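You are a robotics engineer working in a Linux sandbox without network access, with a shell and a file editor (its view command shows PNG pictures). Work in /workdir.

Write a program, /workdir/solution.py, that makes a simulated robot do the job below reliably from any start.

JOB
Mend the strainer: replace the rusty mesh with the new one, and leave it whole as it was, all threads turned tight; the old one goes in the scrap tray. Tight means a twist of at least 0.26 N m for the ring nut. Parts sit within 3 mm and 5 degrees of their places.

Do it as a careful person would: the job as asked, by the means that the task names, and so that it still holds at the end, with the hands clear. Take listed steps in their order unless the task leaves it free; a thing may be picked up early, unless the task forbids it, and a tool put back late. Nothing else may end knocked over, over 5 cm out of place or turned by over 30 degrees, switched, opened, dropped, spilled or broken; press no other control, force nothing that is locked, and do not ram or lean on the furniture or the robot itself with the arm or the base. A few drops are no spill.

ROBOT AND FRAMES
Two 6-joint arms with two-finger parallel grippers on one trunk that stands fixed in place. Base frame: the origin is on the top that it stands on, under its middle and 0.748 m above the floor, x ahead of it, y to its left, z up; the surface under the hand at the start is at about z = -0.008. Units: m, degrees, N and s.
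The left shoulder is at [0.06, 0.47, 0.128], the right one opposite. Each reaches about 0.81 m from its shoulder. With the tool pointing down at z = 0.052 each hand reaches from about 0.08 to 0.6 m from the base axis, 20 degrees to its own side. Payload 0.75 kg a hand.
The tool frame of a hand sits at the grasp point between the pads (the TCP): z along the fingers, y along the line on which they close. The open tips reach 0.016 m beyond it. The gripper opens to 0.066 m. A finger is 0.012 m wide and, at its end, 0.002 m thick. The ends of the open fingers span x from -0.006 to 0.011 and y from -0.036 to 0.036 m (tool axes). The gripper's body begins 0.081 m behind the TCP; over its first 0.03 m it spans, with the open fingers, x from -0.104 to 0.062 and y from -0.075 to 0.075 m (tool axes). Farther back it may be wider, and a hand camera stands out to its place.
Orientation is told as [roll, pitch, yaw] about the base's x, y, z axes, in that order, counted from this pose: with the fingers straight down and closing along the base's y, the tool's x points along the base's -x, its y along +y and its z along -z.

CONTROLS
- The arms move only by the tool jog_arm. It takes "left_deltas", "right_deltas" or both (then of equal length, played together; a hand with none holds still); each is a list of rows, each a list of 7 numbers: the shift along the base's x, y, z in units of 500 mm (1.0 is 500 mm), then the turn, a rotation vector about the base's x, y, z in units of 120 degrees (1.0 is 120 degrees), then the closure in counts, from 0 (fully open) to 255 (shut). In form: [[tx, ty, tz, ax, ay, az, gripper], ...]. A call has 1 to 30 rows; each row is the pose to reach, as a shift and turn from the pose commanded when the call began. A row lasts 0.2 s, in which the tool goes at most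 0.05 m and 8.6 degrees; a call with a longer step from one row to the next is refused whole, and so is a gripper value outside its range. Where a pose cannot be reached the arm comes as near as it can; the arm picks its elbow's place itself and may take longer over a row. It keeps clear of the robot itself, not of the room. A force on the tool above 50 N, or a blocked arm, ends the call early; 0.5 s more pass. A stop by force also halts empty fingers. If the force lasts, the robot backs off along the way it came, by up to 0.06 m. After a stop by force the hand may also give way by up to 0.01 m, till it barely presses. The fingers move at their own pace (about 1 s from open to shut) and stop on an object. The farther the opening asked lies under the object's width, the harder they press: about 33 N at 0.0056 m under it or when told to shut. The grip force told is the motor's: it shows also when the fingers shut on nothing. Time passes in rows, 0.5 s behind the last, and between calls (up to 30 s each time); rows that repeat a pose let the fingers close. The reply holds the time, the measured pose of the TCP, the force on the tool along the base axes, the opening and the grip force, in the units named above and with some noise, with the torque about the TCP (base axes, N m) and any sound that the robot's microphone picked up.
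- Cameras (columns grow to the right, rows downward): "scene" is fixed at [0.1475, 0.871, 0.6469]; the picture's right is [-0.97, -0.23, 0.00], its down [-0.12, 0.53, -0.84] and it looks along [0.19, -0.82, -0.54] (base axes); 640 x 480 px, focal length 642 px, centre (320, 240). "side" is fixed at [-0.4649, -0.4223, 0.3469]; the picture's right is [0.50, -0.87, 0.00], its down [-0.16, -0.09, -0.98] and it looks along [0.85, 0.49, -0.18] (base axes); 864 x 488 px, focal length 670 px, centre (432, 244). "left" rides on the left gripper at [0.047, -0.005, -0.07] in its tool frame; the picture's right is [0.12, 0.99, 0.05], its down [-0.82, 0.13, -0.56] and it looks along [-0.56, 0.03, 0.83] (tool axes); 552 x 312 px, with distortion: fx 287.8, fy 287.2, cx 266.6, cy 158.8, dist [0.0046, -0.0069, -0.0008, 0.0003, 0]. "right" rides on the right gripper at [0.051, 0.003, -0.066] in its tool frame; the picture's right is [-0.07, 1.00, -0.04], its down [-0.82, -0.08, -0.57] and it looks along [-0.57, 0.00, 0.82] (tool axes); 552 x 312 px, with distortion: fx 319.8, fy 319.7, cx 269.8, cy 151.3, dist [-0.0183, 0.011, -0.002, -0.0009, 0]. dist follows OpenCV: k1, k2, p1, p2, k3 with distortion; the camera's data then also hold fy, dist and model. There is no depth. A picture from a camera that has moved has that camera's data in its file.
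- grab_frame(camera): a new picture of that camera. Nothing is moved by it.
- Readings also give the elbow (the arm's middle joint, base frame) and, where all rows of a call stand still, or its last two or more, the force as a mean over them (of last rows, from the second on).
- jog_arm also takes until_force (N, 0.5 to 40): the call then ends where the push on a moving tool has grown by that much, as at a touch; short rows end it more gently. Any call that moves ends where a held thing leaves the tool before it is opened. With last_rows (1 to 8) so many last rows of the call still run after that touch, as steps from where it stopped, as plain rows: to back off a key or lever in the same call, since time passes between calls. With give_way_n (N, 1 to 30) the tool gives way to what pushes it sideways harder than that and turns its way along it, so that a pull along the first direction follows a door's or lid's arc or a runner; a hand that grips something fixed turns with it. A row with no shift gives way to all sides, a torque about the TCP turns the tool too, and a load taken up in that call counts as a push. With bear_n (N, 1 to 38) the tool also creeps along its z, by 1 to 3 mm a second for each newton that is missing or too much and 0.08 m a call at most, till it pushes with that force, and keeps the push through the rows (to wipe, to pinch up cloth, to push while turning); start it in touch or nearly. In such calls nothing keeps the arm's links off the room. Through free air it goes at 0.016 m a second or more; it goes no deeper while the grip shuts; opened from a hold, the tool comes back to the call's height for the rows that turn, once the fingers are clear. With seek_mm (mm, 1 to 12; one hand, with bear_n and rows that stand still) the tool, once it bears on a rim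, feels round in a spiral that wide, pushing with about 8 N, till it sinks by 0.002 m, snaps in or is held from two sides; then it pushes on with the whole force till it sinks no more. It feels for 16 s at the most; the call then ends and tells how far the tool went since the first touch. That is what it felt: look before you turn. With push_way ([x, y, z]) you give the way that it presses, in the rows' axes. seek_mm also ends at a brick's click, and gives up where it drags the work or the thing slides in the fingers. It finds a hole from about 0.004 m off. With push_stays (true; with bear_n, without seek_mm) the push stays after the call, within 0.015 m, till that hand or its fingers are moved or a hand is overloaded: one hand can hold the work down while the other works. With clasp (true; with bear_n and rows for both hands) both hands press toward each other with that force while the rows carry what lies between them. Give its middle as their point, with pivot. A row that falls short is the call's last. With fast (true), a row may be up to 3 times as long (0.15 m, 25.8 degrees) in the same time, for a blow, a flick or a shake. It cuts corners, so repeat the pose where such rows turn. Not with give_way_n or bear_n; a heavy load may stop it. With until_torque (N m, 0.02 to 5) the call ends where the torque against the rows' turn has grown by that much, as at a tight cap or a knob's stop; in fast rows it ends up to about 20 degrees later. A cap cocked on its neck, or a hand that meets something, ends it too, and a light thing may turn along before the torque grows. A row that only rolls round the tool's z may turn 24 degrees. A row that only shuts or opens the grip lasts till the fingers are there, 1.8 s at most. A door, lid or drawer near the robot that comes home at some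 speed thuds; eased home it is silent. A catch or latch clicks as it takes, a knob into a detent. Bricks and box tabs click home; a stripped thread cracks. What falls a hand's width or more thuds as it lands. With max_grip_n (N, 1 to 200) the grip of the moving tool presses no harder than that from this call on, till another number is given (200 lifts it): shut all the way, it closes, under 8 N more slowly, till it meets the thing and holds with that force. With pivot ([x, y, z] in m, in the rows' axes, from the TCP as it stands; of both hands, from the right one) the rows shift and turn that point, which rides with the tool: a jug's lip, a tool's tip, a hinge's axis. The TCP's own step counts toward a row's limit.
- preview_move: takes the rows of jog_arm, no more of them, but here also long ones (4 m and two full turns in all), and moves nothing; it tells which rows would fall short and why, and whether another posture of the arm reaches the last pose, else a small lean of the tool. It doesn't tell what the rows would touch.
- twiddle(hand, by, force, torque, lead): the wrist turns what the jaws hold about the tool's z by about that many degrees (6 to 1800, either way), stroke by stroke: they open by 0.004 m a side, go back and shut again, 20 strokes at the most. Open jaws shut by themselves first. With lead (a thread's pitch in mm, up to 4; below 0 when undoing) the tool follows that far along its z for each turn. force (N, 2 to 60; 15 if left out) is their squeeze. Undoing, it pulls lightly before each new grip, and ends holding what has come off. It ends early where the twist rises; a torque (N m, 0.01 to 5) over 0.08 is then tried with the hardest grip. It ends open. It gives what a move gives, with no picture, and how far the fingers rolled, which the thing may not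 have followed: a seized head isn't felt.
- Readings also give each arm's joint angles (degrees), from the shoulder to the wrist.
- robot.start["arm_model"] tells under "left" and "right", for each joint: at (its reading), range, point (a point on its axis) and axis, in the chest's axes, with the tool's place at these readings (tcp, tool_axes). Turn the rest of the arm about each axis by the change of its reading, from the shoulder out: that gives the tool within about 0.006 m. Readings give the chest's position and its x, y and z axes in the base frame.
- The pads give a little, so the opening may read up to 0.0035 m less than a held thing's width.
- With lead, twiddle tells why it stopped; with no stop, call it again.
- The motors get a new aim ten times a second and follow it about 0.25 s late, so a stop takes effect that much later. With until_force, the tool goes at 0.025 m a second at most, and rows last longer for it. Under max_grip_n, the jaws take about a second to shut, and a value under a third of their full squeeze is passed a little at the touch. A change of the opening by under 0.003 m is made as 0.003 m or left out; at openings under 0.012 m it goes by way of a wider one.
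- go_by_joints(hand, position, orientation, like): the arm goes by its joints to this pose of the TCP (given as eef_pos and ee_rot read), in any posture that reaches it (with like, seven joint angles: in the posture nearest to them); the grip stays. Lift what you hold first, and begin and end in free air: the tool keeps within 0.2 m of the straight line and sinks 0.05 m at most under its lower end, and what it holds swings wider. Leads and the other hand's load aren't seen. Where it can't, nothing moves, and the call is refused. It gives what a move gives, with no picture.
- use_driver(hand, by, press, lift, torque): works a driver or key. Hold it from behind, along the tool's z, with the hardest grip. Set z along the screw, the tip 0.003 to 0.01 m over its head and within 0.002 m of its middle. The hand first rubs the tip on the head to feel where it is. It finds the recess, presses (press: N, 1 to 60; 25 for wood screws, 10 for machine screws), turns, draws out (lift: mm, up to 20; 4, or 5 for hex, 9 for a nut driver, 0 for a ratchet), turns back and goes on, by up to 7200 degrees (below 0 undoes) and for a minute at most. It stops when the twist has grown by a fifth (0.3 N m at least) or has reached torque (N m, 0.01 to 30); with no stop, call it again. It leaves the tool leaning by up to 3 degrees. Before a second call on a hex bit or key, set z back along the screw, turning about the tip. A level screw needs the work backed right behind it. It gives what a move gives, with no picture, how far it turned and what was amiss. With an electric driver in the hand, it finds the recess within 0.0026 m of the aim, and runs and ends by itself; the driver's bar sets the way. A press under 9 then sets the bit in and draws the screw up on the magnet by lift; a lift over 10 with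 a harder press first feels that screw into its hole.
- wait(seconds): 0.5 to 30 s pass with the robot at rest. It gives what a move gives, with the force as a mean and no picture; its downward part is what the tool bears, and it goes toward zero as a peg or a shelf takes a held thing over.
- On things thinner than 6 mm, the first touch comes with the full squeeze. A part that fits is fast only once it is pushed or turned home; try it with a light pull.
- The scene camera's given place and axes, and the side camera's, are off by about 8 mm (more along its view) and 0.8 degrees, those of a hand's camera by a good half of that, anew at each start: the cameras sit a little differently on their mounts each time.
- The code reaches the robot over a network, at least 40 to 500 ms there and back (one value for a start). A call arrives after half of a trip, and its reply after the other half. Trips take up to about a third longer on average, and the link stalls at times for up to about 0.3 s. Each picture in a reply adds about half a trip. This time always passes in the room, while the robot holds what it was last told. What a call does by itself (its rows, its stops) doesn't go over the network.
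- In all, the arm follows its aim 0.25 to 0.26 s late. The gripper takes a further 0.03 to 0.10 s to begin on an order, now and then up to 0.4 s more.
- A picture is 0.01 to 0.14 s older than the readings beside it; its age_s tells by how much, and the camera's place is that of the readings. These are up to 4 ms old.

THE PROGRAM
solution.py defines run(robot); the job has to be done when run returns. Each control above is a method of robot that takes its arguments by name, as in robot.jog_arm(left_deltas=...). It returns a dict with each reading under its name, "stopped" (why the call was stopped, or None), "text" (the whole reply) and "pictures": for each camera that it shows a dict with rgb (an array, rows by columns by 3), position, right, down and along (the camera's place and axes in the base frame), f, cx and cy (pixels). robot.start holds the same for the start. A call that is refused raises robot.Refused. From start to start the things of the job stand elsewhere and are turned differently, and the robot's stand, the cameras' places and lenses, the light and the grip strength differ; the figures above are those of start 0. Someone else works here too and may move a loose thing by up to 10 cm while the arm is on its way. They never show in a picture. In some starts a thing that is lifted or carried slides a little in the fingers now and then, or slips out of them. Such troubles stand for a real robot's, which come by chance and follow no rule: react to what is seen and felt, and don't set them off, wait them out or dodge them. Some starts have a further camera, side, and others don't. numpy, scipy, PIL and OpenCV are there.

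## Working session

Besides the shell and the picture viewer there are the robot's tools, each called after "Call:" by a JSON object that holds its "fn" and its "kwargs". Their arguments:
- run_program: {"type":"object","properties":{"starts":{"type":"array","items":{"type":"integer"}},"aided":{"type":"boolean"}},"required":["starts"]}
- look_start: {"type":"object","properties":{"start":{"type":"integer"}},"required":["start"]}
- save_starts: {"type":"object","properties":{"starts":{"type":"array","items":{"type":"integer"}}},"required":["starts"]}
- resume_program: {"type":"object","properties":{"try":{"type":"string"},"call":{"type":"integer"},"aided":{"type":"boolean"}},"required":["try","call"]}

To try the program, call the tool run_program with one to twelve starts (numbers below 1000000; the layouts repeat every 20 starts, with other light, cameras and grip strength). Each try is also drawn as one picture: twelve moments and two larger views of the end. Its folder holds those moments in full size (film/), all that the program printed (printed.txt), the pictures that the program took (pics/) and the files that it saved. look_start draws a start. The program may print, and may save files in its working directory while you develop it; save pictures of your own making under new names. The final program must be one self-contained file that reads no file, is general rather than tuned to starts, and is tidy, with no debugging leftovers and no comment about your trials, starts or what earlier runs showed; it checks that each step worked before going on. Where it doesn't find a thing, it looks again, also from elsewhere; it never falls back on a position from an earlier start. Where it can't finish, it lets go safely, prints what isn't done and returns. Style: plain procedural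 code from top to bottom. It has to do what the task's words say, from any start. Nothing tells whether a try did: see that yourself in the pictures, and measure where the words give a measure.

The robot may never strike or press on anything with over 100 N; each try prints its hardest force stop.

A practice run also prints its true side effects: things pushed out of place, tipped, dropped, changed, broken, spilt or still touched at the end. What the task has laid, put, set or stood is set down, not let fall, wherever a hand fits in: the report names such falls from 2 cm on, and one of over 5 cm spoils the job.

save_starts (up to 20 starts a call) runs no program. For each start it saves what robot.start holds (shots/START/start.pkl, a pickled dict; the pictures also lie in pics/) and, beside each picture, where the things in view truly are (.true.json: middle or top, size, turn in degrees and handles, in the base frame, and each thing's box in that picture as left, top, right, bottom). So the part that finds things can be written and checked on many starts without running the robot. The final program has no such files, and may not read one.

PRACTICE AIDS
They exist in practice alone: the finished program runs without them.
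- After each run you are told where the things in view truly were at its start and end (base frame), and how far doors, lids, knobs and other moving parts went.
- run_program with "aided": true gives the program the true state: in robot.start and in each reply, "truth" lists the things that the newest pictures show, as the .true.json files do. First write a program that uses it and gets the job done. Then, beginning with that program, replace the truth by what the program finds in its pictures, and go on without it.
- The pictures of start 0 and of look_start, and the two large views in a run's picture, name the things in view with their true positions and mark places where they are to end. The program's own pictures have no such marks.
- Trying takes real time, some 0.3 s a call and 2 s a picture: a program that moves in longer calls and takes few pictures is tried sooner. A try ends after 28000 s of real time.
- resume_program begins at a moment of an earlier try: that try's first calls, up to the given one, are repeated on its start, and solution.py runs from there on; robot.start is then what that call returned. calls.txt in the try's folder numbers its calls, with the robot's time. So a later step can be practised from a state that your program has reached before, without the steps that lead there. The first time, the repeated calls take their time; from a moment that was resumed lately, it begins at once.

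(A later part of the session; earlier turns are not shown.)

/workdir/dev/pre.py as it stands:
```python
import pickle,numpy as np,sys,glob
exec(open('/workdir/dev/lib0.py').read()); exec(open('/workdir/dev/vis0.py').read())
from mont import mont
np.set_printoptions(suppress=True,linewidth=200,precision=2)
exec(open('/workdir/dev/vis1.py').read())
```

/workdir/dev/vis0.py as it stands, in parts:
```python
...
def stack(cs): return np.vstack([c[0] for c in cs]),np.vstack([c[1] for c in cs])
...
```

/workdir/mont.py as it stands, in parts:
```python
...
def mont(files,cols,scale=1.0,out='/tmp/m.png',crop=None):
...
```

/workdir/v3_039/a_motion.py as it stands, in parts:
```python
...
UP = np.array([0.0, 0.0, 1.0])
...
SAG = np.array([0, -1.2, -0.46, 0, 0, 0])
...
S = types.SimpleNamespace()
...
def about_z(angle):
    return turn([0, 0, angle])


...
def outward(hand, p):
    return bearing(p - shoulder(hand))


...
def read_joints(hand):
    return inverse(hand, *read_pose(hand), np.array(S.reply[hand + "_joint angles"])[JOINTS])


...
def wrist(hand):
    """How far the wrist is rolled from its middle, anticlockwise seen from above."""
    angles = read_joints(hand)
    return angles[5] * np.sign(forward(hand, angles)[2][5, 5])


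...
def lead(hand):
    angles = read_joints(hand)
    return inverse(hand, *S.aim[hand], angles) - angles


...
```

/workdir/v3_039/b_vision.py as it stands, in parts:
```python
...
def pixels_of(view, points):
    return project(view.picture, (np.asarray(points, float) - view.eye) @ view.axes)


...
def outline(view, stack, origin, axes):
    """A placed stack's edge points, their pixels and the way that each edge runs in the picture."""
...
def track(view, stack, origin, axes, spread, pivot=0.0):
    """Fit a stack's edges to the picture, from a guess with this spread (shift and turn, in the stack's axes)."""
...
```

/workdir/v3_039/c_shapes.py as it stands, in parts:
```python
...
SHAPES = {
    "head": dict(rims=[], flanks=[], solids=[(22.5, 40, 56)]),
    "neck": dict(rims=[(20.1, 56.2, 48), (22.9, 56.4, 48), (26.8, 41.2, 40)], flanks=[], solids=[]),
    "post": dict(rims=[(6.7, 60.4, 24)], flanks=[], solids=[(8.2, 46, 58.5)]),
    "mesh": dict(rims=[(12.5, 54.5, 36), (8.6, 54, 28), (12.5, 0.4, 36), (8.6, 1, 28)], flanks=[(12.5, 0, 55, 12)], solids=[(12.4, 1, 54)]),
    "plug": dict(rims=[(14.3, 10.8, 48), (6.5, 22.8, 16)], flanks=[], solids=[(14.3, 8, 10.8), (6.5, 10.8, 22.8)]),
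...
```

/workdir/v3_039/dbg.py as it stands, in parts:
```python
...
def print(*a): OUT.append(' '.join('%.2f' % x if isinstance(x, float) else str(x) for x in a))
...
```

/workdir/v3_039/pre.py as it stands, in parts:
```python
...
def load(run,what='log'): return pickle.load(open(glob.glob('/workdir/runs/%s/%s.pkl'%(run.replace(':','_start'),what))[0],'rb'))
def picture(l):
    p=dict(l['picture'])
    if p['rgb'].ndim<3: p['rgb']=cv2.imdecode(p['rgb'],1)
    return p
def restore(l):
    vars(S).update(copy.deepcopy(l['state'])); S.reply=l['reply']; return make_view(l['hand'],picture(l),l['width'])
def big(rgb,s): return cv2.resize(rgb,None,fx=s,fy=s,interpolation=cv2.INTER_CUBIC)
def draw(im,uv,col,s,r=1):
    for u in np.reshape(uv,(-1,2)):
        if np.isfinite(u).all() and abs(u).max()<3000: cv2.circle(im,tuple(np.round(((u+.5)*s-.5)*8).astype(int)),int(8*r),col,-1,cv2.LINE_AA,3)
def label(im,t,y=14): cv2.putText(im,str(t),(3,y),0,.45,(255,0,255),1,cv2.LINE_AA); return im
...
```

```bash
cd /workdir && cat xp/seat1.py | cut -c1-220; for r in 036_start0 037_start0 037_start3; do echo == $r; grep -vE "^grip|File|\^|^    |skew" runs/$r/out.txt | sed 's/0\././g' | cut -c1-420 | head -30; done
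```

```text
def tr(tag):
    look(S.worker); g=lambda n: TRUTH[n]; h=g('strainer head')
    print(tag, 'ring', g('ring nut')['yaw']-h['yaw'], 'bowl', g('strainer bowl')['yaw']-h['yaw'], 'head', h['yaw'], *[np.round((np.r_[g(n)['centre'],g(n)['foot_top_z']]-np.r_[h['centre'],h['foot_top_z'][0],h['foot_top_z'
POS=[0]
def spin(hand, palm, by, fine):
    "turn by so many degrees; fine steps where |POS|<fine"
    sg=np.sign(by); goal=POS[0]+by; rec=[]
    while (goal-POS[0])*sg>3:
        S.stack['ring']=min(53,46.8+max(POS[0],0)/180)
        grip_ring(hand, -sg*STROKE, palm+3.3+0.5*(S.stack['ring']-46.8))
        bear(hand, 10)
        while (goal-POS[0])*sg>3 and wrist(hand)*sg<STROKE:
            near=POS[0]<fine
            st=(1.5 if abs(twist(hand))>.17 else 3) if near else min(40,abs(goal-POS[0]))
            POS[0]+=turn_ring(hand, sg*st, 15, 15 if near else 8)
            if near: rec.append('%.0f:%.2f'%(POS[0],twist(hand)))
            if sg<0 and twist(hand)>.48 or place(hand)[2]<palm+1: 
                if twist(hand)>.48: goal=POS[0]
                break
        leave_ring(hand)
    print(by,*rec); tr('pos %.0f'%POS[0])
def open_up():
    hand=S.worker; palm=straddle(hand); tr('start')
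    spin(hand,palm,-150,200)
    spin(hand,palm,90,200)
    spin(hand,palm,-250,200)
    spin(hand,palm,500,20)
    spin(hand,palm,-700,70)
    spin(hand,palm,1400,20)
    POS[0]=1080
    spin(hand,palm,-1300,70)
    raise SystemError
== 036_start0
#0 survey t .00 L 0 M 0
#1 open_up t 35.40 L 9 M 12
palm [ .3 -.5 76.2]
start ring .00 bowl .00 head -91.00 [ .  . 27. 47. 66.] [  .  -1.  68.  5. 146.]
-150 -1:.37 -3:.32 -5:.19 -6:.26 -8:.26 -9:.40 -10:.35 -12:.32 -13:.35 -15:.21 -17:.26 -18:.35 -18:.58
pos -18 ring .00 bowl .00 head -92.00 [ .  . 27. 47. 66.] [  .   .  68.  5. 145.]
90 -17:-.32 -15:-.35 -14:-.32 -12:-.29 -10:-.07 -7:-.01 -4:-.03 -1:-.07 2:-.02 5:-.14 8:-.07 11:-.06 14:-.07 17:-.03 20:.01 23:-.06 26:-.05 29:-.04 32:-.02 35:-.07 38:-.08 41:-.07 44:-.05 47:-.05 50:-.07 53:-.03 56:-.06 59:-.07 62:-.07 65:-.04 68:-.06 71:-.05
pos 71 ring 89.00 bowl .00 head -92.00 [ .  . 27. 48. 67.] [  .   .  68.  5. 145.]
-250 68:.03 66:.05 63:.05 60:.05 57:.06 54:.03 51:.03 48:.05 45:.08 42:-.00 39:.02 36:.01 33:.05 29:.04 26:.03 24:.01 21:.08 18:.01 15:.03 12:.08 8:.05 6:.10 3:.15 -1:.04 -3:.04 -6:.03 -10:.04 -13:.04 -14:.31 -16:.29 -17:.26 -19:.30 -20:.46 -22:.38 -24:.29 -24:.61
pos -24 ring .00 bowl .00 head -92.00 [ .  . 27. 47. 66.] [  .  -1.  68.  5. 145.]
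500 -22:-.32 -21:-.33 -19:-.32 -18:-.30 -16:-.07 -12:-.04 -9:-.04 -7:-.05 -4:-.05 -1:-.14 2:-.08 5:-.11 8:-.03 12:-.04 15:-.03 17:-.06 21:-.03
pos 476 ring 14.00 bowl .00 head -92.00 [ .  . 3. 5. 69.] [  .   .  68.  5. 145.]
-700 34:.03 31:.06 28:.06 25:.06 22:.00 19:.03 16:-.01 13:-.01 10:.02 7:.03 4:.02 1:.03 -2:.14 -5:.02 -8:.02 -11:.05 -14:.02 -17:-.00 -19:.27 -21:.33 -22:.34 -24:.31 -24:.43 -27:.18 -29:.27 -29:.60
pos -29 ring .00 bowl .00 head -93.00 [ .  . 27. 47. 66.] [  .   .  68.  5. 145.]
1400 -28:-.32 -26:-.31 -25:-.32 -23:-.35 -20:-.04 -17:-.06 -15:-.01 -11:-.04 -8:-.06 -5:-.10 -3:-.11 1:-.05 4:-.05 7:-.06 9:-.06 13:-.03 16:-.04 19:-.07 21:-.07
pos 1371 ring -42.00 bowl 1.00 head -95.00 [ .  . 33. 53. 72.] [  .   .  68.  5. 145.]
-1300 40:.04 37:.02 34:.02 31:.06 28:.02 25:.00 22:.03 19:.06 16:.08 13:.04 10:.03 7:.04 4:.05 0:.05 -3:.05 -5:.04 -8:.03 -11:.04 -14:.03 -18:.01 -20:.04 -24:.05 -27:.03 -29:.03 -33:.05 -36:.02 -39:.05 -42:.05 -44:.29 -44:.62
pos -44 ring 272.00 bowl 1.00 head -95.00 [ .  . 27. 47. 66.] [  .   .  68.  5. 145.]
END Traceback (most recent call last):
SystemError

== 037_start0
#0 survey t .00 L 0 M 0
#1 open_up t 35.10 L 9 M 12
palm [ .6 -1.4 76.3]
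start ring .00 bowl .00 knob .00 head -91.00 [  .  -2.  68.  5. 146.] [  .  -2. 112. 134. 15.]
  loosen -.14 -.02 -.05 -.05 -.08 -.04 -.05
  F -3.50
  acted ring -16.00 bowl .00 knob .00 head -91.00 [  .  -1.  68.  5. 145.] [  .  -1. 112. 134. 15.]
  tighten -75:.17 -76:.27 -77:.29 -79:.28
a_lift ring -79.00 bowl .00 knob .00 head -91.00 [  .   .  68.  5. 145.] [  .   . 112. 134. 15.]
  loosen -.22 -.20 -.19 -.14 -.04 -.08 -.08
  F 16.00
  acted ring 118.00 bowl .00 knob .00 head -91.00 [  .   .  68.  5. 145.] [  .   . 112. 134. 15.]
  tighten 6:.18 5:.20 3:.20 2:.26 1:.31 -1:.37
a_press15 ring -8.00 bowl .00 knob .00 head -91.00 [ -1.   .  68.  5. 145.] [ -1.   . 112. 134. 15.]
  loosen -.30 -.30 -.28 -.35 -.28 -.10 -.07
  F 35.90
  acted ring 112.00 bowl .00 knob .00 head -91.00 [  .   .  68.  5. 145.] [  .   . 112. 134. 15.]
  tighten 30:.74 29:.88 28:.90
a_press ring .00 bowl 4.00 knob 4.00 head -128.00 [  .   .  68.  5. 145.] [  .   . 112. 134. 15.]
  loosen -.03 -.02 -.08 -.08 -.06 -.09 -.04
  acted ring -159.00 bowl 44.00 knob 44.00 head -128.00 [  .   .  68.  5. 145.] [  .   . 112. 134. 15.]
  tighten 15:.21 13:.22 12:.24 10:.26 9:.24
a_turn ring 1.00 bowl 43.00 knob 44.00 head -128.00 [  .   .  68.  5. 145.] [  .   . 112. 134. 15.]
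  loosen -.28 -.24 -.22 -.20 -.06 -.07 -.04
  acted ring -152.00 bowl 43.00 knob 44.00 head -128.00 [  .  -1.  68.  5. 145.] [  .  -1. 112. 134. 15.]
  tighten -84:.18 -85:.19 -87:.25 -88:.30 -89:.38
a_wiggle ring -8.00 bowl 44.00 knob 44.00 head -129.00 [  .  -1.  68.  5. 145.] [  .  -1. 112. 134. 15.]
  loosen -.30 -.27 -.16 -.11 -.06 -.08 -.06
  acted ring 119.00 bowl 44.00 knob 44.00 head -129.00 [ -1.   .  68.  5. 145.] [ -1.   . 112. 134. 15.]
  tighten 5:.15 3:.21 2:.23 0:.33 -1:.40
== 037_start3
#0 survey t .00 L 0 M 0
#1 open_up t 36.80 L 9 M 12
palm [ .7 -.1 76.6]
start ring 1.00 bowl 1.00 knob 1.00 head -91.00 [  1.   .  68.  5. 145.] [  1.   . 111. 133. 15.]
  loosen -.28 -.29 -.26 -.24 -.06 -.04 -.04
  F 16.80
  acted ring -162.00 bowl -1.00 knob -1.00 head -9.00 [  .   .  68.  5. 145.] [  .   . 111. 133. 149.]
  tighten 3:.29 1:.22 -0:.27
a_press15 ring .00 bowl -1.00 knob -1.00 head -91.00 [  1.   .  68.  5. 145.] [  1.   . 111. 133. 149.]
  loosen -.24 -.28 -.26 -.02 -.08 -.06 -.07
  acted ring -16.00 bowl -1.00 knob -1.00 head -91.00 [ -1.   .  68.  5. 145.] [ -1.   . 111. 133. 149.]
  tighten -75:.13 -78:.26 -79:.32 -81:.34
a_grip ring -8.00 bowl -1.00 knob .00 head -92.00 [ -1.  -1.  68.  5. 145.] [ -1.  -1. 111. 133. 149.]
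  loosen -.31 -.21 -.18 -.10 -.09 -.09 -.02
  acted ring 118.00 bowl 39.00 knob 39.00 head -92.00 [  .  -1.  68.  5. 145.] [  .  -1. 111. 133. 149.]
  tighten 2:.14 -0:.26 -2:.30 -3:.39
a_turn ring -8.00 bowl 39.00 knob 39.00 head -96.00 [ -1.   .  68.  5. 145.] [ -1.   . 111. 133. 149.]
  loosen -.34 -.29 -.17 -.13 -.07 -.04 -.02
  F 36.80
  acted ring 119.00 bowl 38.00 knob 4.00 head -96.00 [  .   .  68.  5. 145.] [  .   . 111. 133. 149.]
  tighten 31:1.00 31:1.24 29:1.26
a_press ring -22.00 bowl 38.00 knob 4.00 head -124.00 [  .   .  68.  5. 145.] [  .   . 111. 133. 149.]
  loosen -.00 -.03 -.05 -.06 -.01 -.05 -.04
  F -5.40
  acted ring 178.00 bowl 38.00 knob 41.00 head -124.00 [  .   .  68.  5. 145.] [  .   . 111. 133. 149.]
  tighten -54:.18 -55:.20 -57:.26 -58:.28 -59:.33
a_lift ring -8.00 bowl 38.00 knob 41.00 head -125.00 [ -1.   .  68.  5. 145.] [ -1.   . 111. 133. 149.]
  loosen -.31 -.23 -.15 -.09 -.05 -.06 -.08
  F 4.40
  acted ring 119.00 bowl 37.00 knob 41.00 head -125.00 [  .   .  68.  5. 145.] [  .   . 111. 133. 149.]
```

```bash
cd /workdir && cat > gz.py <<'E'
exec(open('/workdir/v3/pre.py').read())
def flat(l,z=66,n=460,half=33):
    v=restore(l); h=l['hand']
    f=track(v,{'ring':-10},S.head[h]+(S.stack['ring']+10)*UP,np.eye(3),(1.5,1.5,1,.1,.1,.01))
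    g=(np.mgrid[:n,:n].transpose(1,2,0)+.5)/n*2*half-half
    x=v.tool[:,0]*[1,1,0]; y=v.tool[:,1]*[1,1,0]
    P=f.origin+(9.2+z-66)*UP-g[...,:1]*x+g[...,1:]*y
    uv=pixels_of(v,P).astype(np.float32)
    im=cv2.remap(v.picture['rgb'],uv[...,0],uv[...,1],cv2.INTER_CUBIC).astype(np.float32)
    return np.clip((np.log(im+6)-np.log(6))*75,0,255).astype(np.uint8)
if __name__=='__main__':
  ims=[]
  for s in range(4):
    L=load('040:%d'%s)
    a=[i for i,l in enumerate(L) if l['tag'].endswith('open_up/tr')]
    b=[i for i,l in enumerate(L) if 'straddle/hover' in l['tag']]
    for i in (b[-1],a[1]): ims.append(label(flat(L[i]),'%d %d %s'%(s,i,L[i]['tag'][-30:])))
  mont(ims[::2]+ims[1::2],4)
E
python3 gz.py
```

```text
(no output)
```

View /tmp/m.png

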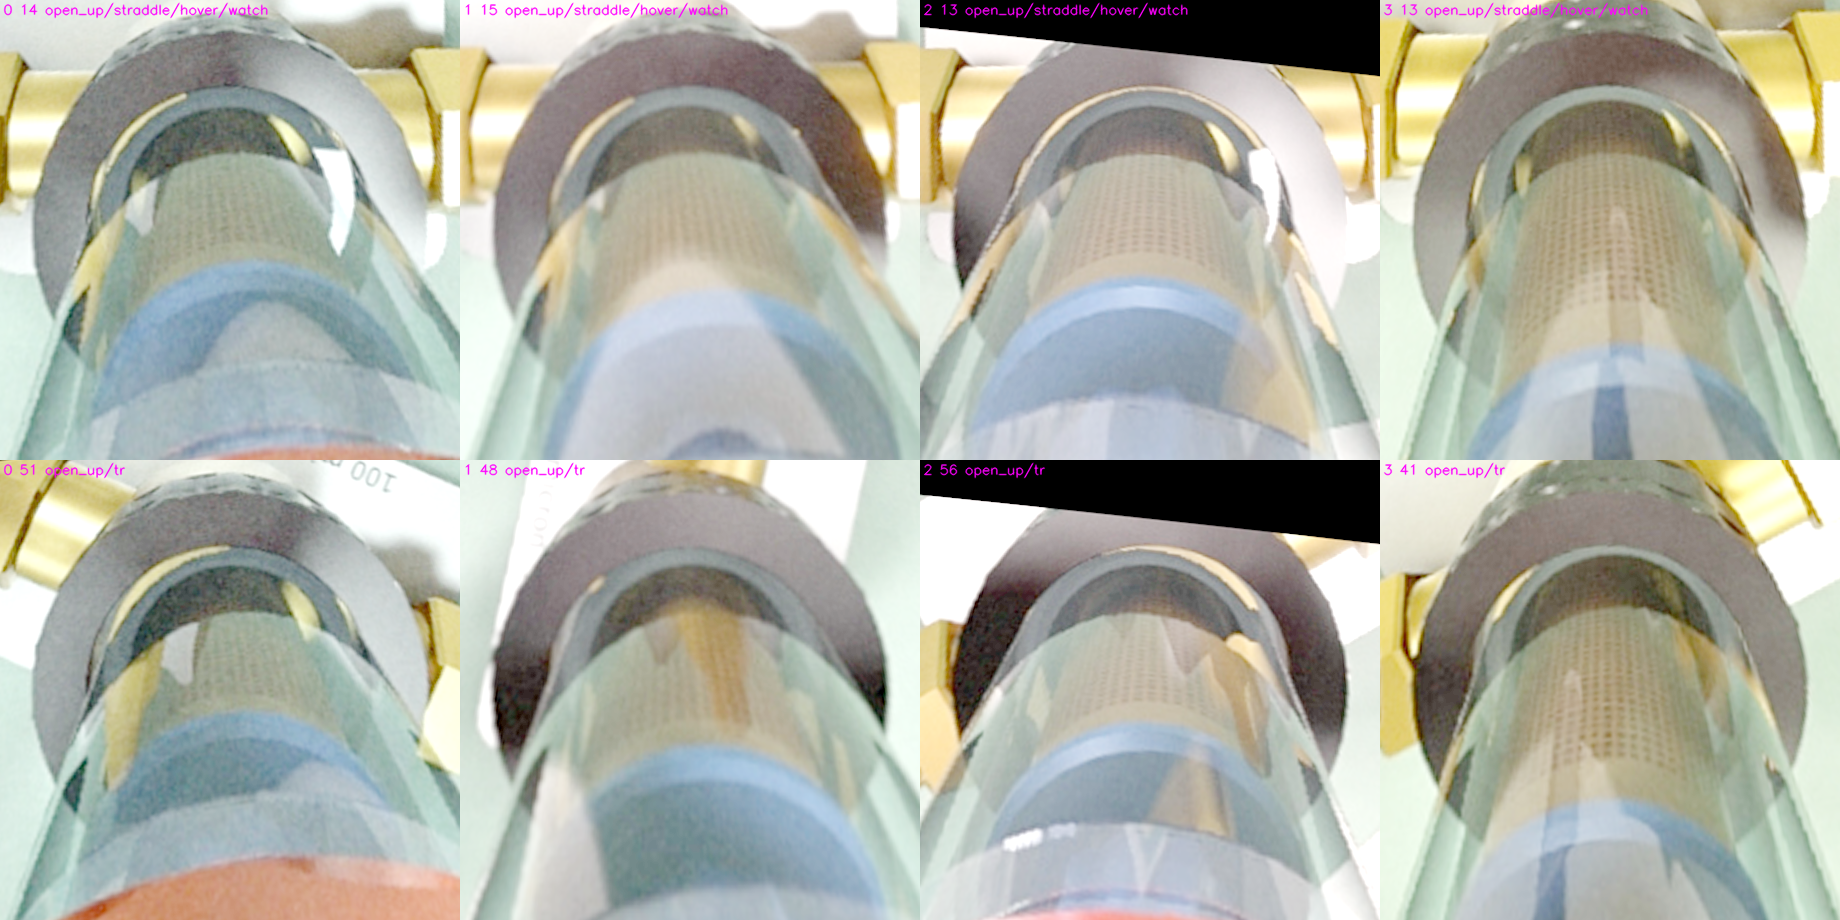

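```bash
cd /workdir && cat > js.py <<'E'
exec(open('/workdir/v3/pre.py').read())
np.set_printoptions(precision=2)
L=load(sys.argv[1]); q0=None
for i in range(int(sys.argv[2]),int(sys.argv[3])):
    l=L[i]
    if 'centre_bowl/ring_offset' not in l['tag'] and 'probe' not in l['tag']: q0=None; continue
    v=restore(l); h=l['hand']; f=l['fits'][-1]; o=v.tool.T@(f['origin']-v.tcp); q=read_joints(h)
    sw=about_z(outward(h,v.tcp))
    if q0 is None: q0=q; p0=v.tcp; r0=f['origin']; print()
    print(i,'w%.0f'%l['width'],'ring in tool',o,'read',sw.T@(v.tcp-p0),'unread',sw.T@(r0-f['origin']),'dq',q-q0,'lead',lead(h)-SAG)
E
python3 js.py 040:0 24 70
```

```text
34 w66 ring in tool [ 3.2   0.19 31.25] read [0. 0. 0.] unread [0. 0. 0.] dq [0. 0. 0. 0. 0. 0.] lead [ 0.03  0.08 -0.08 -0.   -0.1   0.02]
35 w39 ring in tool [ 4.12  0.16 31.32] read [ 0.74 -0.1  -0.26] unread [0.08 0.14 0.34] dq [-0.02 -0.    0.05 -0.   -0.25 -0.02] lead [ 0.04  0.08 -0.13  0.    0.15  0.04]

37 w66 ring in tool [ 4.66 -0.68 30.35] read [0. 0. 0.] unread [0. 0. 0.] dq [0. 0. 0. 0. 0. 0.] lead [ 0.01  0.06 -0.17 -0.    0.1   0.01]
38 w66 ring in tool [ 4.73 -0.25 30.34] read [-0.18  0.08 -0.09] unread [-0.14 -0.11  0.07] dq [ 0.03  0.02 -0.03 -0.03  0.21  9.75] lead [-0.02  0.04 -0.13  0.03 -0.11  0.34]
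39 w66 ring in tool [ 4.81 -0.2  30.62] read [-0.38  0.17  0.13] unread [-0.24 -0.21  0.15] dq [ 0.01  0.02 -0.03 -0.01  0.3  14.64] lead [-0.    0.04 -0.14  0.01 -0.19  0.2 ]
40 w66 ring in tool [ 4.6   0.9  30.59] read [0.11 0.07 0.05] unread [-0.03 -0.07  0.18] dq [ 0.02  0.01 -0.01 -0.01  0.11 18.55] lead [-0.01  0.06 -0.16  0.01 -0.01  0.38]
41 w66 ring in tool [ 4.32  0.38 30.39] read [ 0.26 -0.06 -0.19] unread [ 0.   -0.3   0.23] dq [ 0.05  0.03 -0.05 -0.03  0.11 10.17] lead [-0.04  0.03 -0.11  0.03 -0.01 -0.56]
42 w66 ring in tool [ 4.26  0.27 30.33] read [ 0.58 -0.16 -0.21] unread [-0.22 -0.29  0.19] dq [ 0.12 -0.   -0.02 -0.11 -0.    7.25] lead [-0.11  0.07 -0.15  0.11  0.1  -0.76]
43 w66 ring in tool [ 4.19  0.92 30.43] read [ 0.9  -0.3  -0.14] unread [ 0.15 -0.16  0.23] dq [ 0.1   0.03 -0.02 -0.12 -0.19  5.54] lead [-0.09  0.04 -0.15  0.12  0.29 -0.7 ]
44 w66 ring in tool [ 3.93 -0.22 31.02] read [ 0.83 -0.77  0.92] unread [-0.08  0.03 -0.26] dq [ 0.11  0.   -0.03  0.04 -0.07 -5.4 ] lead [-0.1   0.06 -0.14 -0.04  0.17 -0.25]
45 w66 ring in tool [ 4.3   0.11 31.23] read [ 0.78 -0.09  0.73] unread [-0.02 -0.28  0.15] dq [ 0.07  0.   -0.14 -0.04  0.07 -0.72] lead [-0.06  0.06 -0.02  0.04  0.03  0.39]
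46 w39 ring in tool [ 4.29  0.08 31.97] read [ 0.85 -0.    0.99] unread [-0.14 -0.41  0.63] dq [ 0.05  0.05 -0.23 -0.02  0.19 -0.34] lead [-0.04  0.01  0.06  0.02 -0.08  0.01]

53 w66 ring in tool [ 2.03  0.35 31.65] read [0. 0. 0.] unread [0. 0. 0.] dq [0. 0. 0. 0. 0. 0.] lead [ 0.07  0.01  0.06 -0.2  -0.17  0.11]
54 w66 ring in tool [ 2.19  0.18 31.72] read [ 0.17 -0.1   0.12] unread [-0.04  0.06 -0.05] dq [ 0.03 -0.04  0.02 -0.06 -0.02 -5.95] lead [ 0.04  0.05  0.04 -0.14 -0.15 -0.2 ]
55 w39 ring in tool [ 2.24  0.   31.73] read [0.17 0.18 0.13] unread [ 0.02 -0.09 -0.06] dq [ 0.01 -0.04  0.03 -0.06 -0.02 -5.97] lead [ 0.06  0.05  0.04 -0.14 -0.15 -0.18]

57 w66 ring in tool [ 3.12 -0.13 31.06] read [0. 0. 0.] unread [0. 0. 0.] dq [0. 0. 0. 0. 0. 0.] lead [-0.01  0.04 -0.04  0.    0.1   0.09]
58 w66 ring in tool [ 3.16 -0.1  31.14] read [-0.16  0.05  0.32] unread [-0.03 -0.02 -0.24] dq [ 0.01 -0.02  0.03 -0.08  0.12  4.54] lead [-0.02  0.06 -0.07  0.08 -0.02  0.4 ]
59 w66 ring in tool [ 3.15  0.01 31.23] read [-0.12 -0.19  0.13] unread [-0.2   0.19  0.04] dq [ 0.01 -0.02  0.06 -0.05  0.15  8.83] lead [-0.02  0.06 -0.1   0.05 -0.06  0.35]
60 w66 ring in tool [ 3.17 -0.16 31.78] read [-0.39 -0.19  0.49] unread [-0.15  0.16  0.22] dq [-0.02  0.02 -0.09 -0.    0.38 11.2 ] lead [ 0.    0.01  0.05  0.   -0.28  0.29]
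61 w66 ring in tool [ 2.91  1.08 31.75] read [ 0.26 -0.06  0.48] unread [0.05 0.01 0.22] dq [ 0.   -0.01 -0.05 -0.05  0.13 16.63] lead [-0.01  0.04  0.01  0.05 -0.04  0.21]
62 w66 ring in tool [ 3.33  0.04 31.54] read [0.24 0.09 0.27] unread [-0.2   0.08  0.21] dq [ 0.   -0.02 -0.03 -0.09  0.16  2.33] lead [-0.01  0.05 -0.01  0.1  -0.06 -0.49]
63 w66 ring in tool [ 3.34  0.98 31.47] read [0.8  0.19 0.6 ] unread [ 0.    0.01 -0.18] dq [ 0.03  0.   -0.01 -0.15 -0.12  3.47] lead [-0.05  0.03 -0.03  0.15  0.21 -0.  ]
64 w66 ring in tool [ 3.14  0.11 31.8 ] read [ 0.77 -0.01  0.57] unread [-0.07 -0.06  0.17] dq [ -0.02   0.06  -0.13   0.07   0.03 -10.53] lead [ 0.   -0.03  0.09 -0.07  0.07 -0.28]
65 w39 ring in tool [ 3.26 -0.09 32.53] read [0.67 0.19 0.61] unread [-0.13 -0.14  0.86] dq [ -0.02   0.03  -0.07  -0.04  -0.   -10.71] lead [ 0.01  0.01  0.03  0.04  0.1  -0.11]
66 w66 ring in tool [ 3.51 -0.25 31.96] read [0.5  0.26 0.93] unread [-0.02  0.06 -0.02] dq [ -0.03   0.06  -0.16  -0.06   0.15 -10.71] lead [ 0.02 -0.02  0.12  0.06 -0.05 -0.1 ]
67 w66 ring in tool [ 3.58  0.1  31.87] read [0.55 0.33 0.74] unread [-0.05  0.05  0.08] dq [-0.01  0.   -0.07 -0.13  0.06 -5.07] lead [-0.    0.03  0.03  0.13  0.04  0.52]
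68 w39 ring in tool [ 3.58  0.06 32.62] read [0.61 0.5  0.68] unread [-0.17 -0.13  0.89] dq [-0.03  0.   -0.07 -0.11  0.05 -4.7 ] lead [0.01 0.03 0.03 0.11 0.05 0.14]
```

```bash
cd /workdir && cat > kb.py <<'E'
exec(open('/workdir/v3/pre.py').read())
np.set_printoptions(precision=2)
L=load(sys.argv[1]); ims=[]
for i in map(int,sys.argv[2].split(',')):
    l=L[i]; v=restore(l); h=l['hand']
    k=track(v,{'knob':-12},S.head[h]+146*UP,np.eye(3),(1.5,1.5,1,.01,.01,.01))
    im=big(v.picture['rgb'],1.7); draw(im,outline(v,{'knob':-12},k.origin,k.axes)[1],(0,255,0),1.7,1.5); ims.append(label(im,'%d %.2f'%(i,k.score)))
mont(ims,2)
E
python3 - <<'E'
exec(open('/workdir/v3/pre.py').read())
L=load('040:0')
for i in list(range(8,16))+list(range(45,54)): print(i,L[i]['tag'][-50:])
print(L[45]['picture']['along'],L[45]['picture']['position'])
E
python3 kb.py 040:0 11,12,13,47
```

```text
8 y/find_standing/find_part/search/detect/gaze/watch
9 open_up/straddle/find_head/gaze/watch
10 open_up/straddle/come_over/watch
11 open_up/straddle/come_over/hover/watch
12 open_up/straddle/hover/watch
13 open_up/straddle/hover/watch
14 open_up/straddle/hover/watch
15 open_up/test/grip_ring/swivel/watch
45 open_up/centre_bowl/ring_offset/watch
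46 open_up/centre_bowl/ring_offset/watch
47 open_up/test/grip_ring/swivel/watch
48 open_up/test/grip_ring/hover/watch
49 open_up/test/grip_ring/ring_offset/watch
50 open_up/swivel/watch
51 open_up/tr
52 open_up/centre_bowl/swivel/watch
53 open_up/centre_bowl/ring_offset/watch
[ 0.5  0.3 -0.8] [0.2 0.  0.2]
```

View /tmp/m.png

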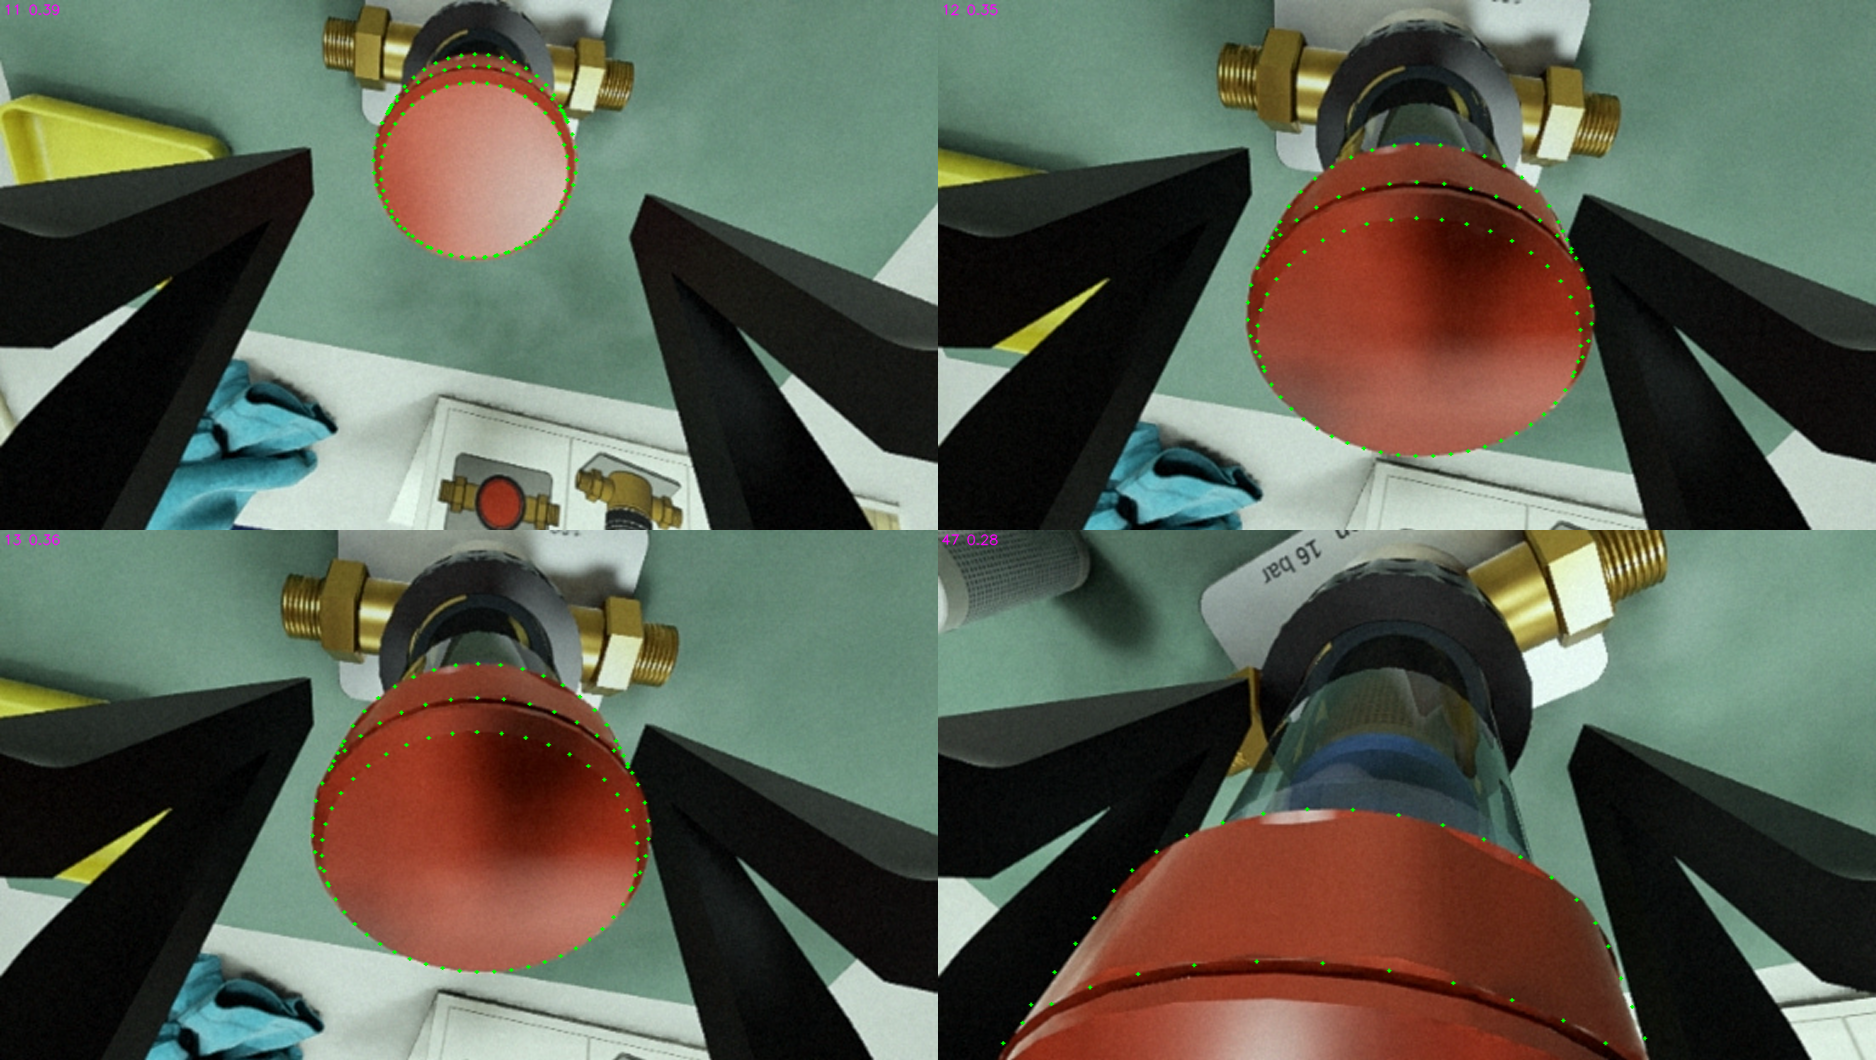

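```bash
cd /workdir && cat > kd.py <<'E'
exec(open('/workdir/v3/pre.py').read())
np.set_printoptions(precision=2)
SHAPES['cap']=dict(rims=[(23.3,13.4,200),(21.6,16.2,200),(23.8,0,200),(23.8,12,200)],flanks=[],solids=[(23.2,0,13.4),(21.6,12,16.2)])
def meas(l):
    v=restore(l); h=l['hand']
    k=track(v,{'cap':-12},S.head[h]+146*UP,np.eye(3),(1,1,.7,.01,.01,.01))
    r=track(v,{'ring':-10},S.head[h]+(S.stack['ring']+10)*UP,np.eye(3),(1.5,1.5,1,.01,.01,.01))
    y=v.tool[:,1]*[1,1,0]
    return wrist(h),(k.origin-r.origin)@y,(v.tool.T@(k.origin-v.tcp))[1],(v.tool.T@(r.origin-v.tcp))[1]
if __name__=='__main__':
  L=load(sys.argv[1]); last=None
  for i,l in enumerate(L):
    t=l['tag']
    if 'grip_ring/swivel' in t: print('\n   T%d w%.0f e %.2f'%(i,*meas(l)[:2]))
    elif 'centre_bowl' in t:
        m=meas(l)
        if 'swivel' in t: print('| w%.0f'%m[0],end=' ')
        print(('[%.2f k%.2f r%.2f]'%m[1:] if l['width']<50 else '%.2f'%m[1]).replace('0.','.'),end=' ')
E
python3 kd.py 040:0; python3 kd.py 040:3
```

```text
   T15 w30 e -0.28

   T18 w-150 e -0.99

   T21 w-61 e 0.19

   T25 w59 e -0.08

   T28 w149 e 0.10
| w1 -.04 -.61 [-.32 k.06 r.16] | w90 .29 -.02 .18 .28 .38 .23 .12 .24 -.10 .02 [-.40 k-.65 r.09] 
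   T47 w30 e -0.97
| w0 -1.06 -.06 -.21 [-.02 k-.10 r-.00] | w90 .28 .02 .20 .37 .35 .43 .20 .24 -.08 [.06 k-.97 r-.09] -.08 .05 [-.49 k-1.24 r.06] 
   T69 w31 e -0.82
| w-1 -.57 -.55 -.66 -.91 -.64 -.82 [-.05 k-.02 r.20] | w90 .46 .00 .04 [.02 k-.62 r.17] 
   T85 w30 e -0.84
| w-0 -.32 -.36 -.65 -.71 -.62 -.58 [.51 k.20 r-.10] .39 .40 [.46 k.35 r.02] | w90 -.16 -.14 .06 .26 [.20 k.69 r.19] 
   T105 w31 e -0.58
| w-1 .40 .17 .33 .26 .25 [.28 k.45 r-.00] | w90 -.01 -.05 .01 -.02 -.06 -.09 -.16 -.19 [.32 k.29 r.07] 
   T125 w31 e -0.29
| w0 .63 .32 -.36 -.10 -.12 -.17 [-.16 k-.18 r-.03] | w90 .12 -.15 -.11 .05 -.03 .03 -.09 -.14 .01 [.43 k.43 r.01] 
   T148 w31 e -0.86

   T14 w31 e -0.46

   T17 w-149 e -1.51

   T20 w-61 e -0.03

   T23 w59 e -0.75

   T26 w149 e -0.03
| w1 -1.27 -.21 [-.07 k-.04 r.13] | w89 -.22 -.98 [.08 k-.48 r-.05] 
   T37 w31 e -0.98
| w1 -.07 .22 -.01 .11 [.14 k.00 r-.15] | w90 .72 .66 .50 .63 .64 .73 [.19 k-.27 r-.08] 
   T54 w31 e -0.64
| w-1 .38 .04 .05 .03 [.07 k.02 r-.03] | w89 -.26 -.96 -.82 -.74 -.82 -.86 -.97 -1.04 -.94 [-.11 k.40 r-.05] 
   T74 w30 e -0.76
| w-1 .58 -.05 -.05 -.02 [-.02 k-.09 r-.04] | w90 -.26 -.83 -.89 -.88 [-.10 k-.74 r-.36] -.13 -.15 -.29 -.20 [-.25 k-.81 r-.02] 
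   T94 w31 e -0.51
| w0 -1.05 -.38 -.35 [.38 k.04 r.17] .32 .28 [.43 k.00 r.08] | w90 .13 -.25 -.38 -.28 -.24 -.40 -.37 -.33 [-.26 k-.22 r-.04] 
   T115 w30 e -1.09
| w-1 .21 -.06 -.22 -.10 -.20 [-.05 k-.49 r-.13] | w89 -.30 -.78 -.61 -.57 -.57 -.54 [-.19 k.15 r-.13] 
   T133 w30 e -1.11
```

```bash
cd /workdir && for r in runs/036_*; do echo == $r; grep -E "^pos|^-1300" $r/out.txt | sed -E 's/-?[0-9]+:-?0\.0[0-9] //g' | cut -c1-200; done; cat xp/seat3.py | tail -22 | cut -c1-250; ls -t *.py dev | head -8; grep -vE "^grip|File|\^|^    |skew" runs/038_start0/out.txt | cut -c1-150 | head -40
```

```text
== runs/036_start0
pos -18 ring 0.00 bowl 0.00 head -92.00 [ 0.  0. 27. 47. 66.] [  0.   0.  68.  50. 145.]
pos 71 ring 89.00 bowl 0.00 head -92.00 [ 0.  0. 27. 48. 67.] [  0.   0.  68.  50. 145.]
pos -24 ring 0.00 bowl 0.00 head -92.00 [ 0.  0. 27. 47. 66.] [  0.  -1.  68.  50. 145.]
pos 476 ring 140.00 bowl 0.00 head -92.00 [ 0.  0. 30. 50. 69.] [  0.   0.  68.  50. 145.]
pos -29 ring 0.00 bowl 0.00 head -93.00 [ 0.  0. 27. 47. 66.] [  0.   0.  68.  50. 145.]
pos 1371 ring -42.00 bowl 1.00 head -95.00 [ 0.  0. 33. 53. 72.] [  0.   0.  68.  50. 145.]
-1300 -44:0.29 -44:0.62
pos -44 ring 272.00 bowl 1.00 head -95.00 [ 0.  0. 27. 47. 66.] [  0.   0.  68.  50. 145.]
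== runs/036_start3
pos -0 ring 0.00 bowl 0.00 head -90.00 [ 0.  0. 26. 47. 66.] [  0.  -1.  68.  50. 145.]
pos 89 ring 89.00 bowl 0.00 head -90.00 [ 0.  0. 27. 47. 66.] [  0.   0.  68.  50. 145.]
pos -1 ring 0.00 bowl 0.00 head -90.00 [ 0.  0. 26. 47. 66.] [  0.   0.  68.  50. 145.]
pos 499 ring 139.00 bowl 0.00 head -89.00 [ 0.  0. 29. 50. 69.] [  0.   0.  68.  50. 145.]
pos -3 ring 0.00 bowl 0.00 head -91.00 [ 0.  0. 26. 47. 66.] [  0.   0.  68.  50. 145.]
pos 1397 ring -32.00 bowl 0.00 head -88.00 [ 0.  1. 32. 53. 72.] [  0.   0.  68.  50. 145.]
-1300 1:0.14 -2:0.18 -4:0.18 -5:0.16 -8:0.21 -25:0.70
pos -25 ring -54.00 bowl 0.00 head -90.00 [ 0.  0. 26. 47. 66.] [  0.   0.  68.  50. 145.]
== runs/036_start4
pos -0 ring 0.00 bowl 0.00 head -105.00 [ 0.  0. 27. 47. 66.] [  0.   0.  68.  50. 145.]
pos 87 ring 79.00 bowl 0.00 head -105.00 [ 0.  0. 27. 47. 66.] [  0.   0.  68.  50. 145.]
pos 8 ring 0.00 bowl 0.00 head -105.00 [ 0.  0. 27. 47. 66.] [  0.   0.  68.  50. 145.]
pos 181 ring 144.00 bowl -51.00 head -108.00 [ 0.  0. 27. 48. 67.] [  0.   0.  68.  50. 145.]
pos 272 ring 231.00 bowl -50.00 head -108.00 [ 0.  0. 28. 48. 67.] [  0.   0.  68.  50. 145.]
pos 24 ring -18.00 bowl -50.00 head -108.00 [ 0.  0. 26. 47. 66.] [  0.   1.  68.  50. 145.]
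pos 524 ring 130.00 bowl -50.00 head -108.00 [ 0.  0. 29. 50. 69.] [  0.   1.  68.  50. 145.]
pos -67 ring 276.00 bowl -50.00 head -106.00 [ 0.  0. 26. 47. 66.] [  0.   1.  68.  50. 145.]
pos 1333 ring 54.00 bowl -53.00 head -99.00 [ 0.  0. 31. 51. 70.] [  0.   0.  68.  50. 145.]
-1300
pos 123 ring 274.00 bowl 307.00 head -139.00 [ 0.  0. 26. 47. 66.] [  0.   0.  68.  50. 145.]
def neutral(hand,h):
    R=posture(-90); glide(hand,np.r_[place(hand)[:2],floor(hand)+92],posture(yaw_of(tool_axes(hand)))); glide(hand,np.r_[place(hand)[:2],floor(hand)+92],R)
    sight_head(watch(hand), (3, 3, 1.5, 0.5, 0.5, 6)); hover(hand,h,R,.7); W[0]=wrist(hand); return R
def a_shove(hand):
    neutral(hand,93); grip(hand,0); p,Q=S.aim[hand]; play(hand,[(p+[3*RG.choice([-1,1]),0,0],Q)]*2); obs('shoved'); grip(hand,WIDE)
def a_press(hand,f):
    R=neutral(hand,83); obs('before'); feel(hand,S.head[hand]+60*UP,R,4,1.5); obs('touch')
    for g in range(10,f+1,10): bear(hand,g); obs('press')
    bear(hand,10); obs('press'); bear(hand,2); obs('press'); glide(hand,place(hand)+10*UP,R)
def a_feel(hand,f):
    R=neutral(hand,83); obs('before')
    for g in range(10,f+1,10): feel(hand,S.head[hand]+60*UP,R,g); obs('press')
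    ease(hand); obs('press'); glide(hand,place(hand)+10*UP,R)
RG=np.random.default_rng(0)
def open_up():
    hand=S.worker; take_turn(hand); find_head(hand)
    facing=turn_onto(-UP,np.array([0,1.,0]))@DOWN; p=S.head['right']+[-14,-150,135]
    glide('right',p+[0,-60,100],facing); glide('right',p+[0,-40,0],facing); glide('right',p,facing); rest('right'); tr('virgin')
    palm=straddle(hand); neutral(hand,85); a=tr('start'); test(hand,palm,a)
    for act,f in ((a_press,40),(a_feel,40),(a_press,20),(a_feel,30),(a_press,30),(a_feel,20)):
        tr('tested'); a_shove(hand); act(hand,f); a=tr('%s %d'%(act.__name__,f)); test(hand,palm,a)
    raise SystemError
kd.py
kb.py
js.py
gz.py
solution.py
bw.py
tw.py
rr.py
#0 survey t 0.00 L 0 M 0
#1 open_up t 35.00 L 9 M 12
virgin L 10 ring 0.00 bowl 0.00 head -91.00 [ 0.  0. 68.]
palm [-0.  -0.5 76.3]
start L 18 ring 0.00 bowl 0.00 head -91.00 [ 0. -1. 68.]
  test -0:0.40 -1:0.61 |
tested L 22 ring 61.00 bowl 0.00 head -91.00 [ 0. -1. 68.]
a_press 40 L 37 ring 61.00 bowl 0.00 head -91.00 [ 1.  0. 68.]
  test |
tested L 41 ring 61.00 bowl 0.00 head -91.00 [ 1.  0. 68.]
a_feel 40 L 53 ring 61.00 bowl 0.00 head -91.00 [ 1.  0. 68.]
  test |
tested L 57 ring 60.00 bowl 0.00 head -91.00 [ 1.  0. 68.]
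a_press 20 L 69 ring 60.00 bowl -1.00 head -91.00 [ 1.  0. 68.]
  test |
tested L 73 ring 60.00 bowl 0.00 head -91.00 [ 0.  0. 68.]
a_feel 30 L 84 ring 60.00 bowl 0.00 head -91.00 [-1.  1. 68.]
  test |
tested L 88 ring 60.00 bowl -1.00 head -91.00 [ 0.  1. 68.]
a_press 30 L 101 ring 60.00 bowl -1.00 head -91.00 [-1.  0. 68.]
  test |
tested L 105 ring 60.00 bowl -1.00 head -91.00 [-1.  1. 68.]
a_feel 20 L 115 ring 60.00 bowl -1.00 head -91.00 [-1.  1. 68.]
  test |
END Traceback (most recent call last):
SystemError
```

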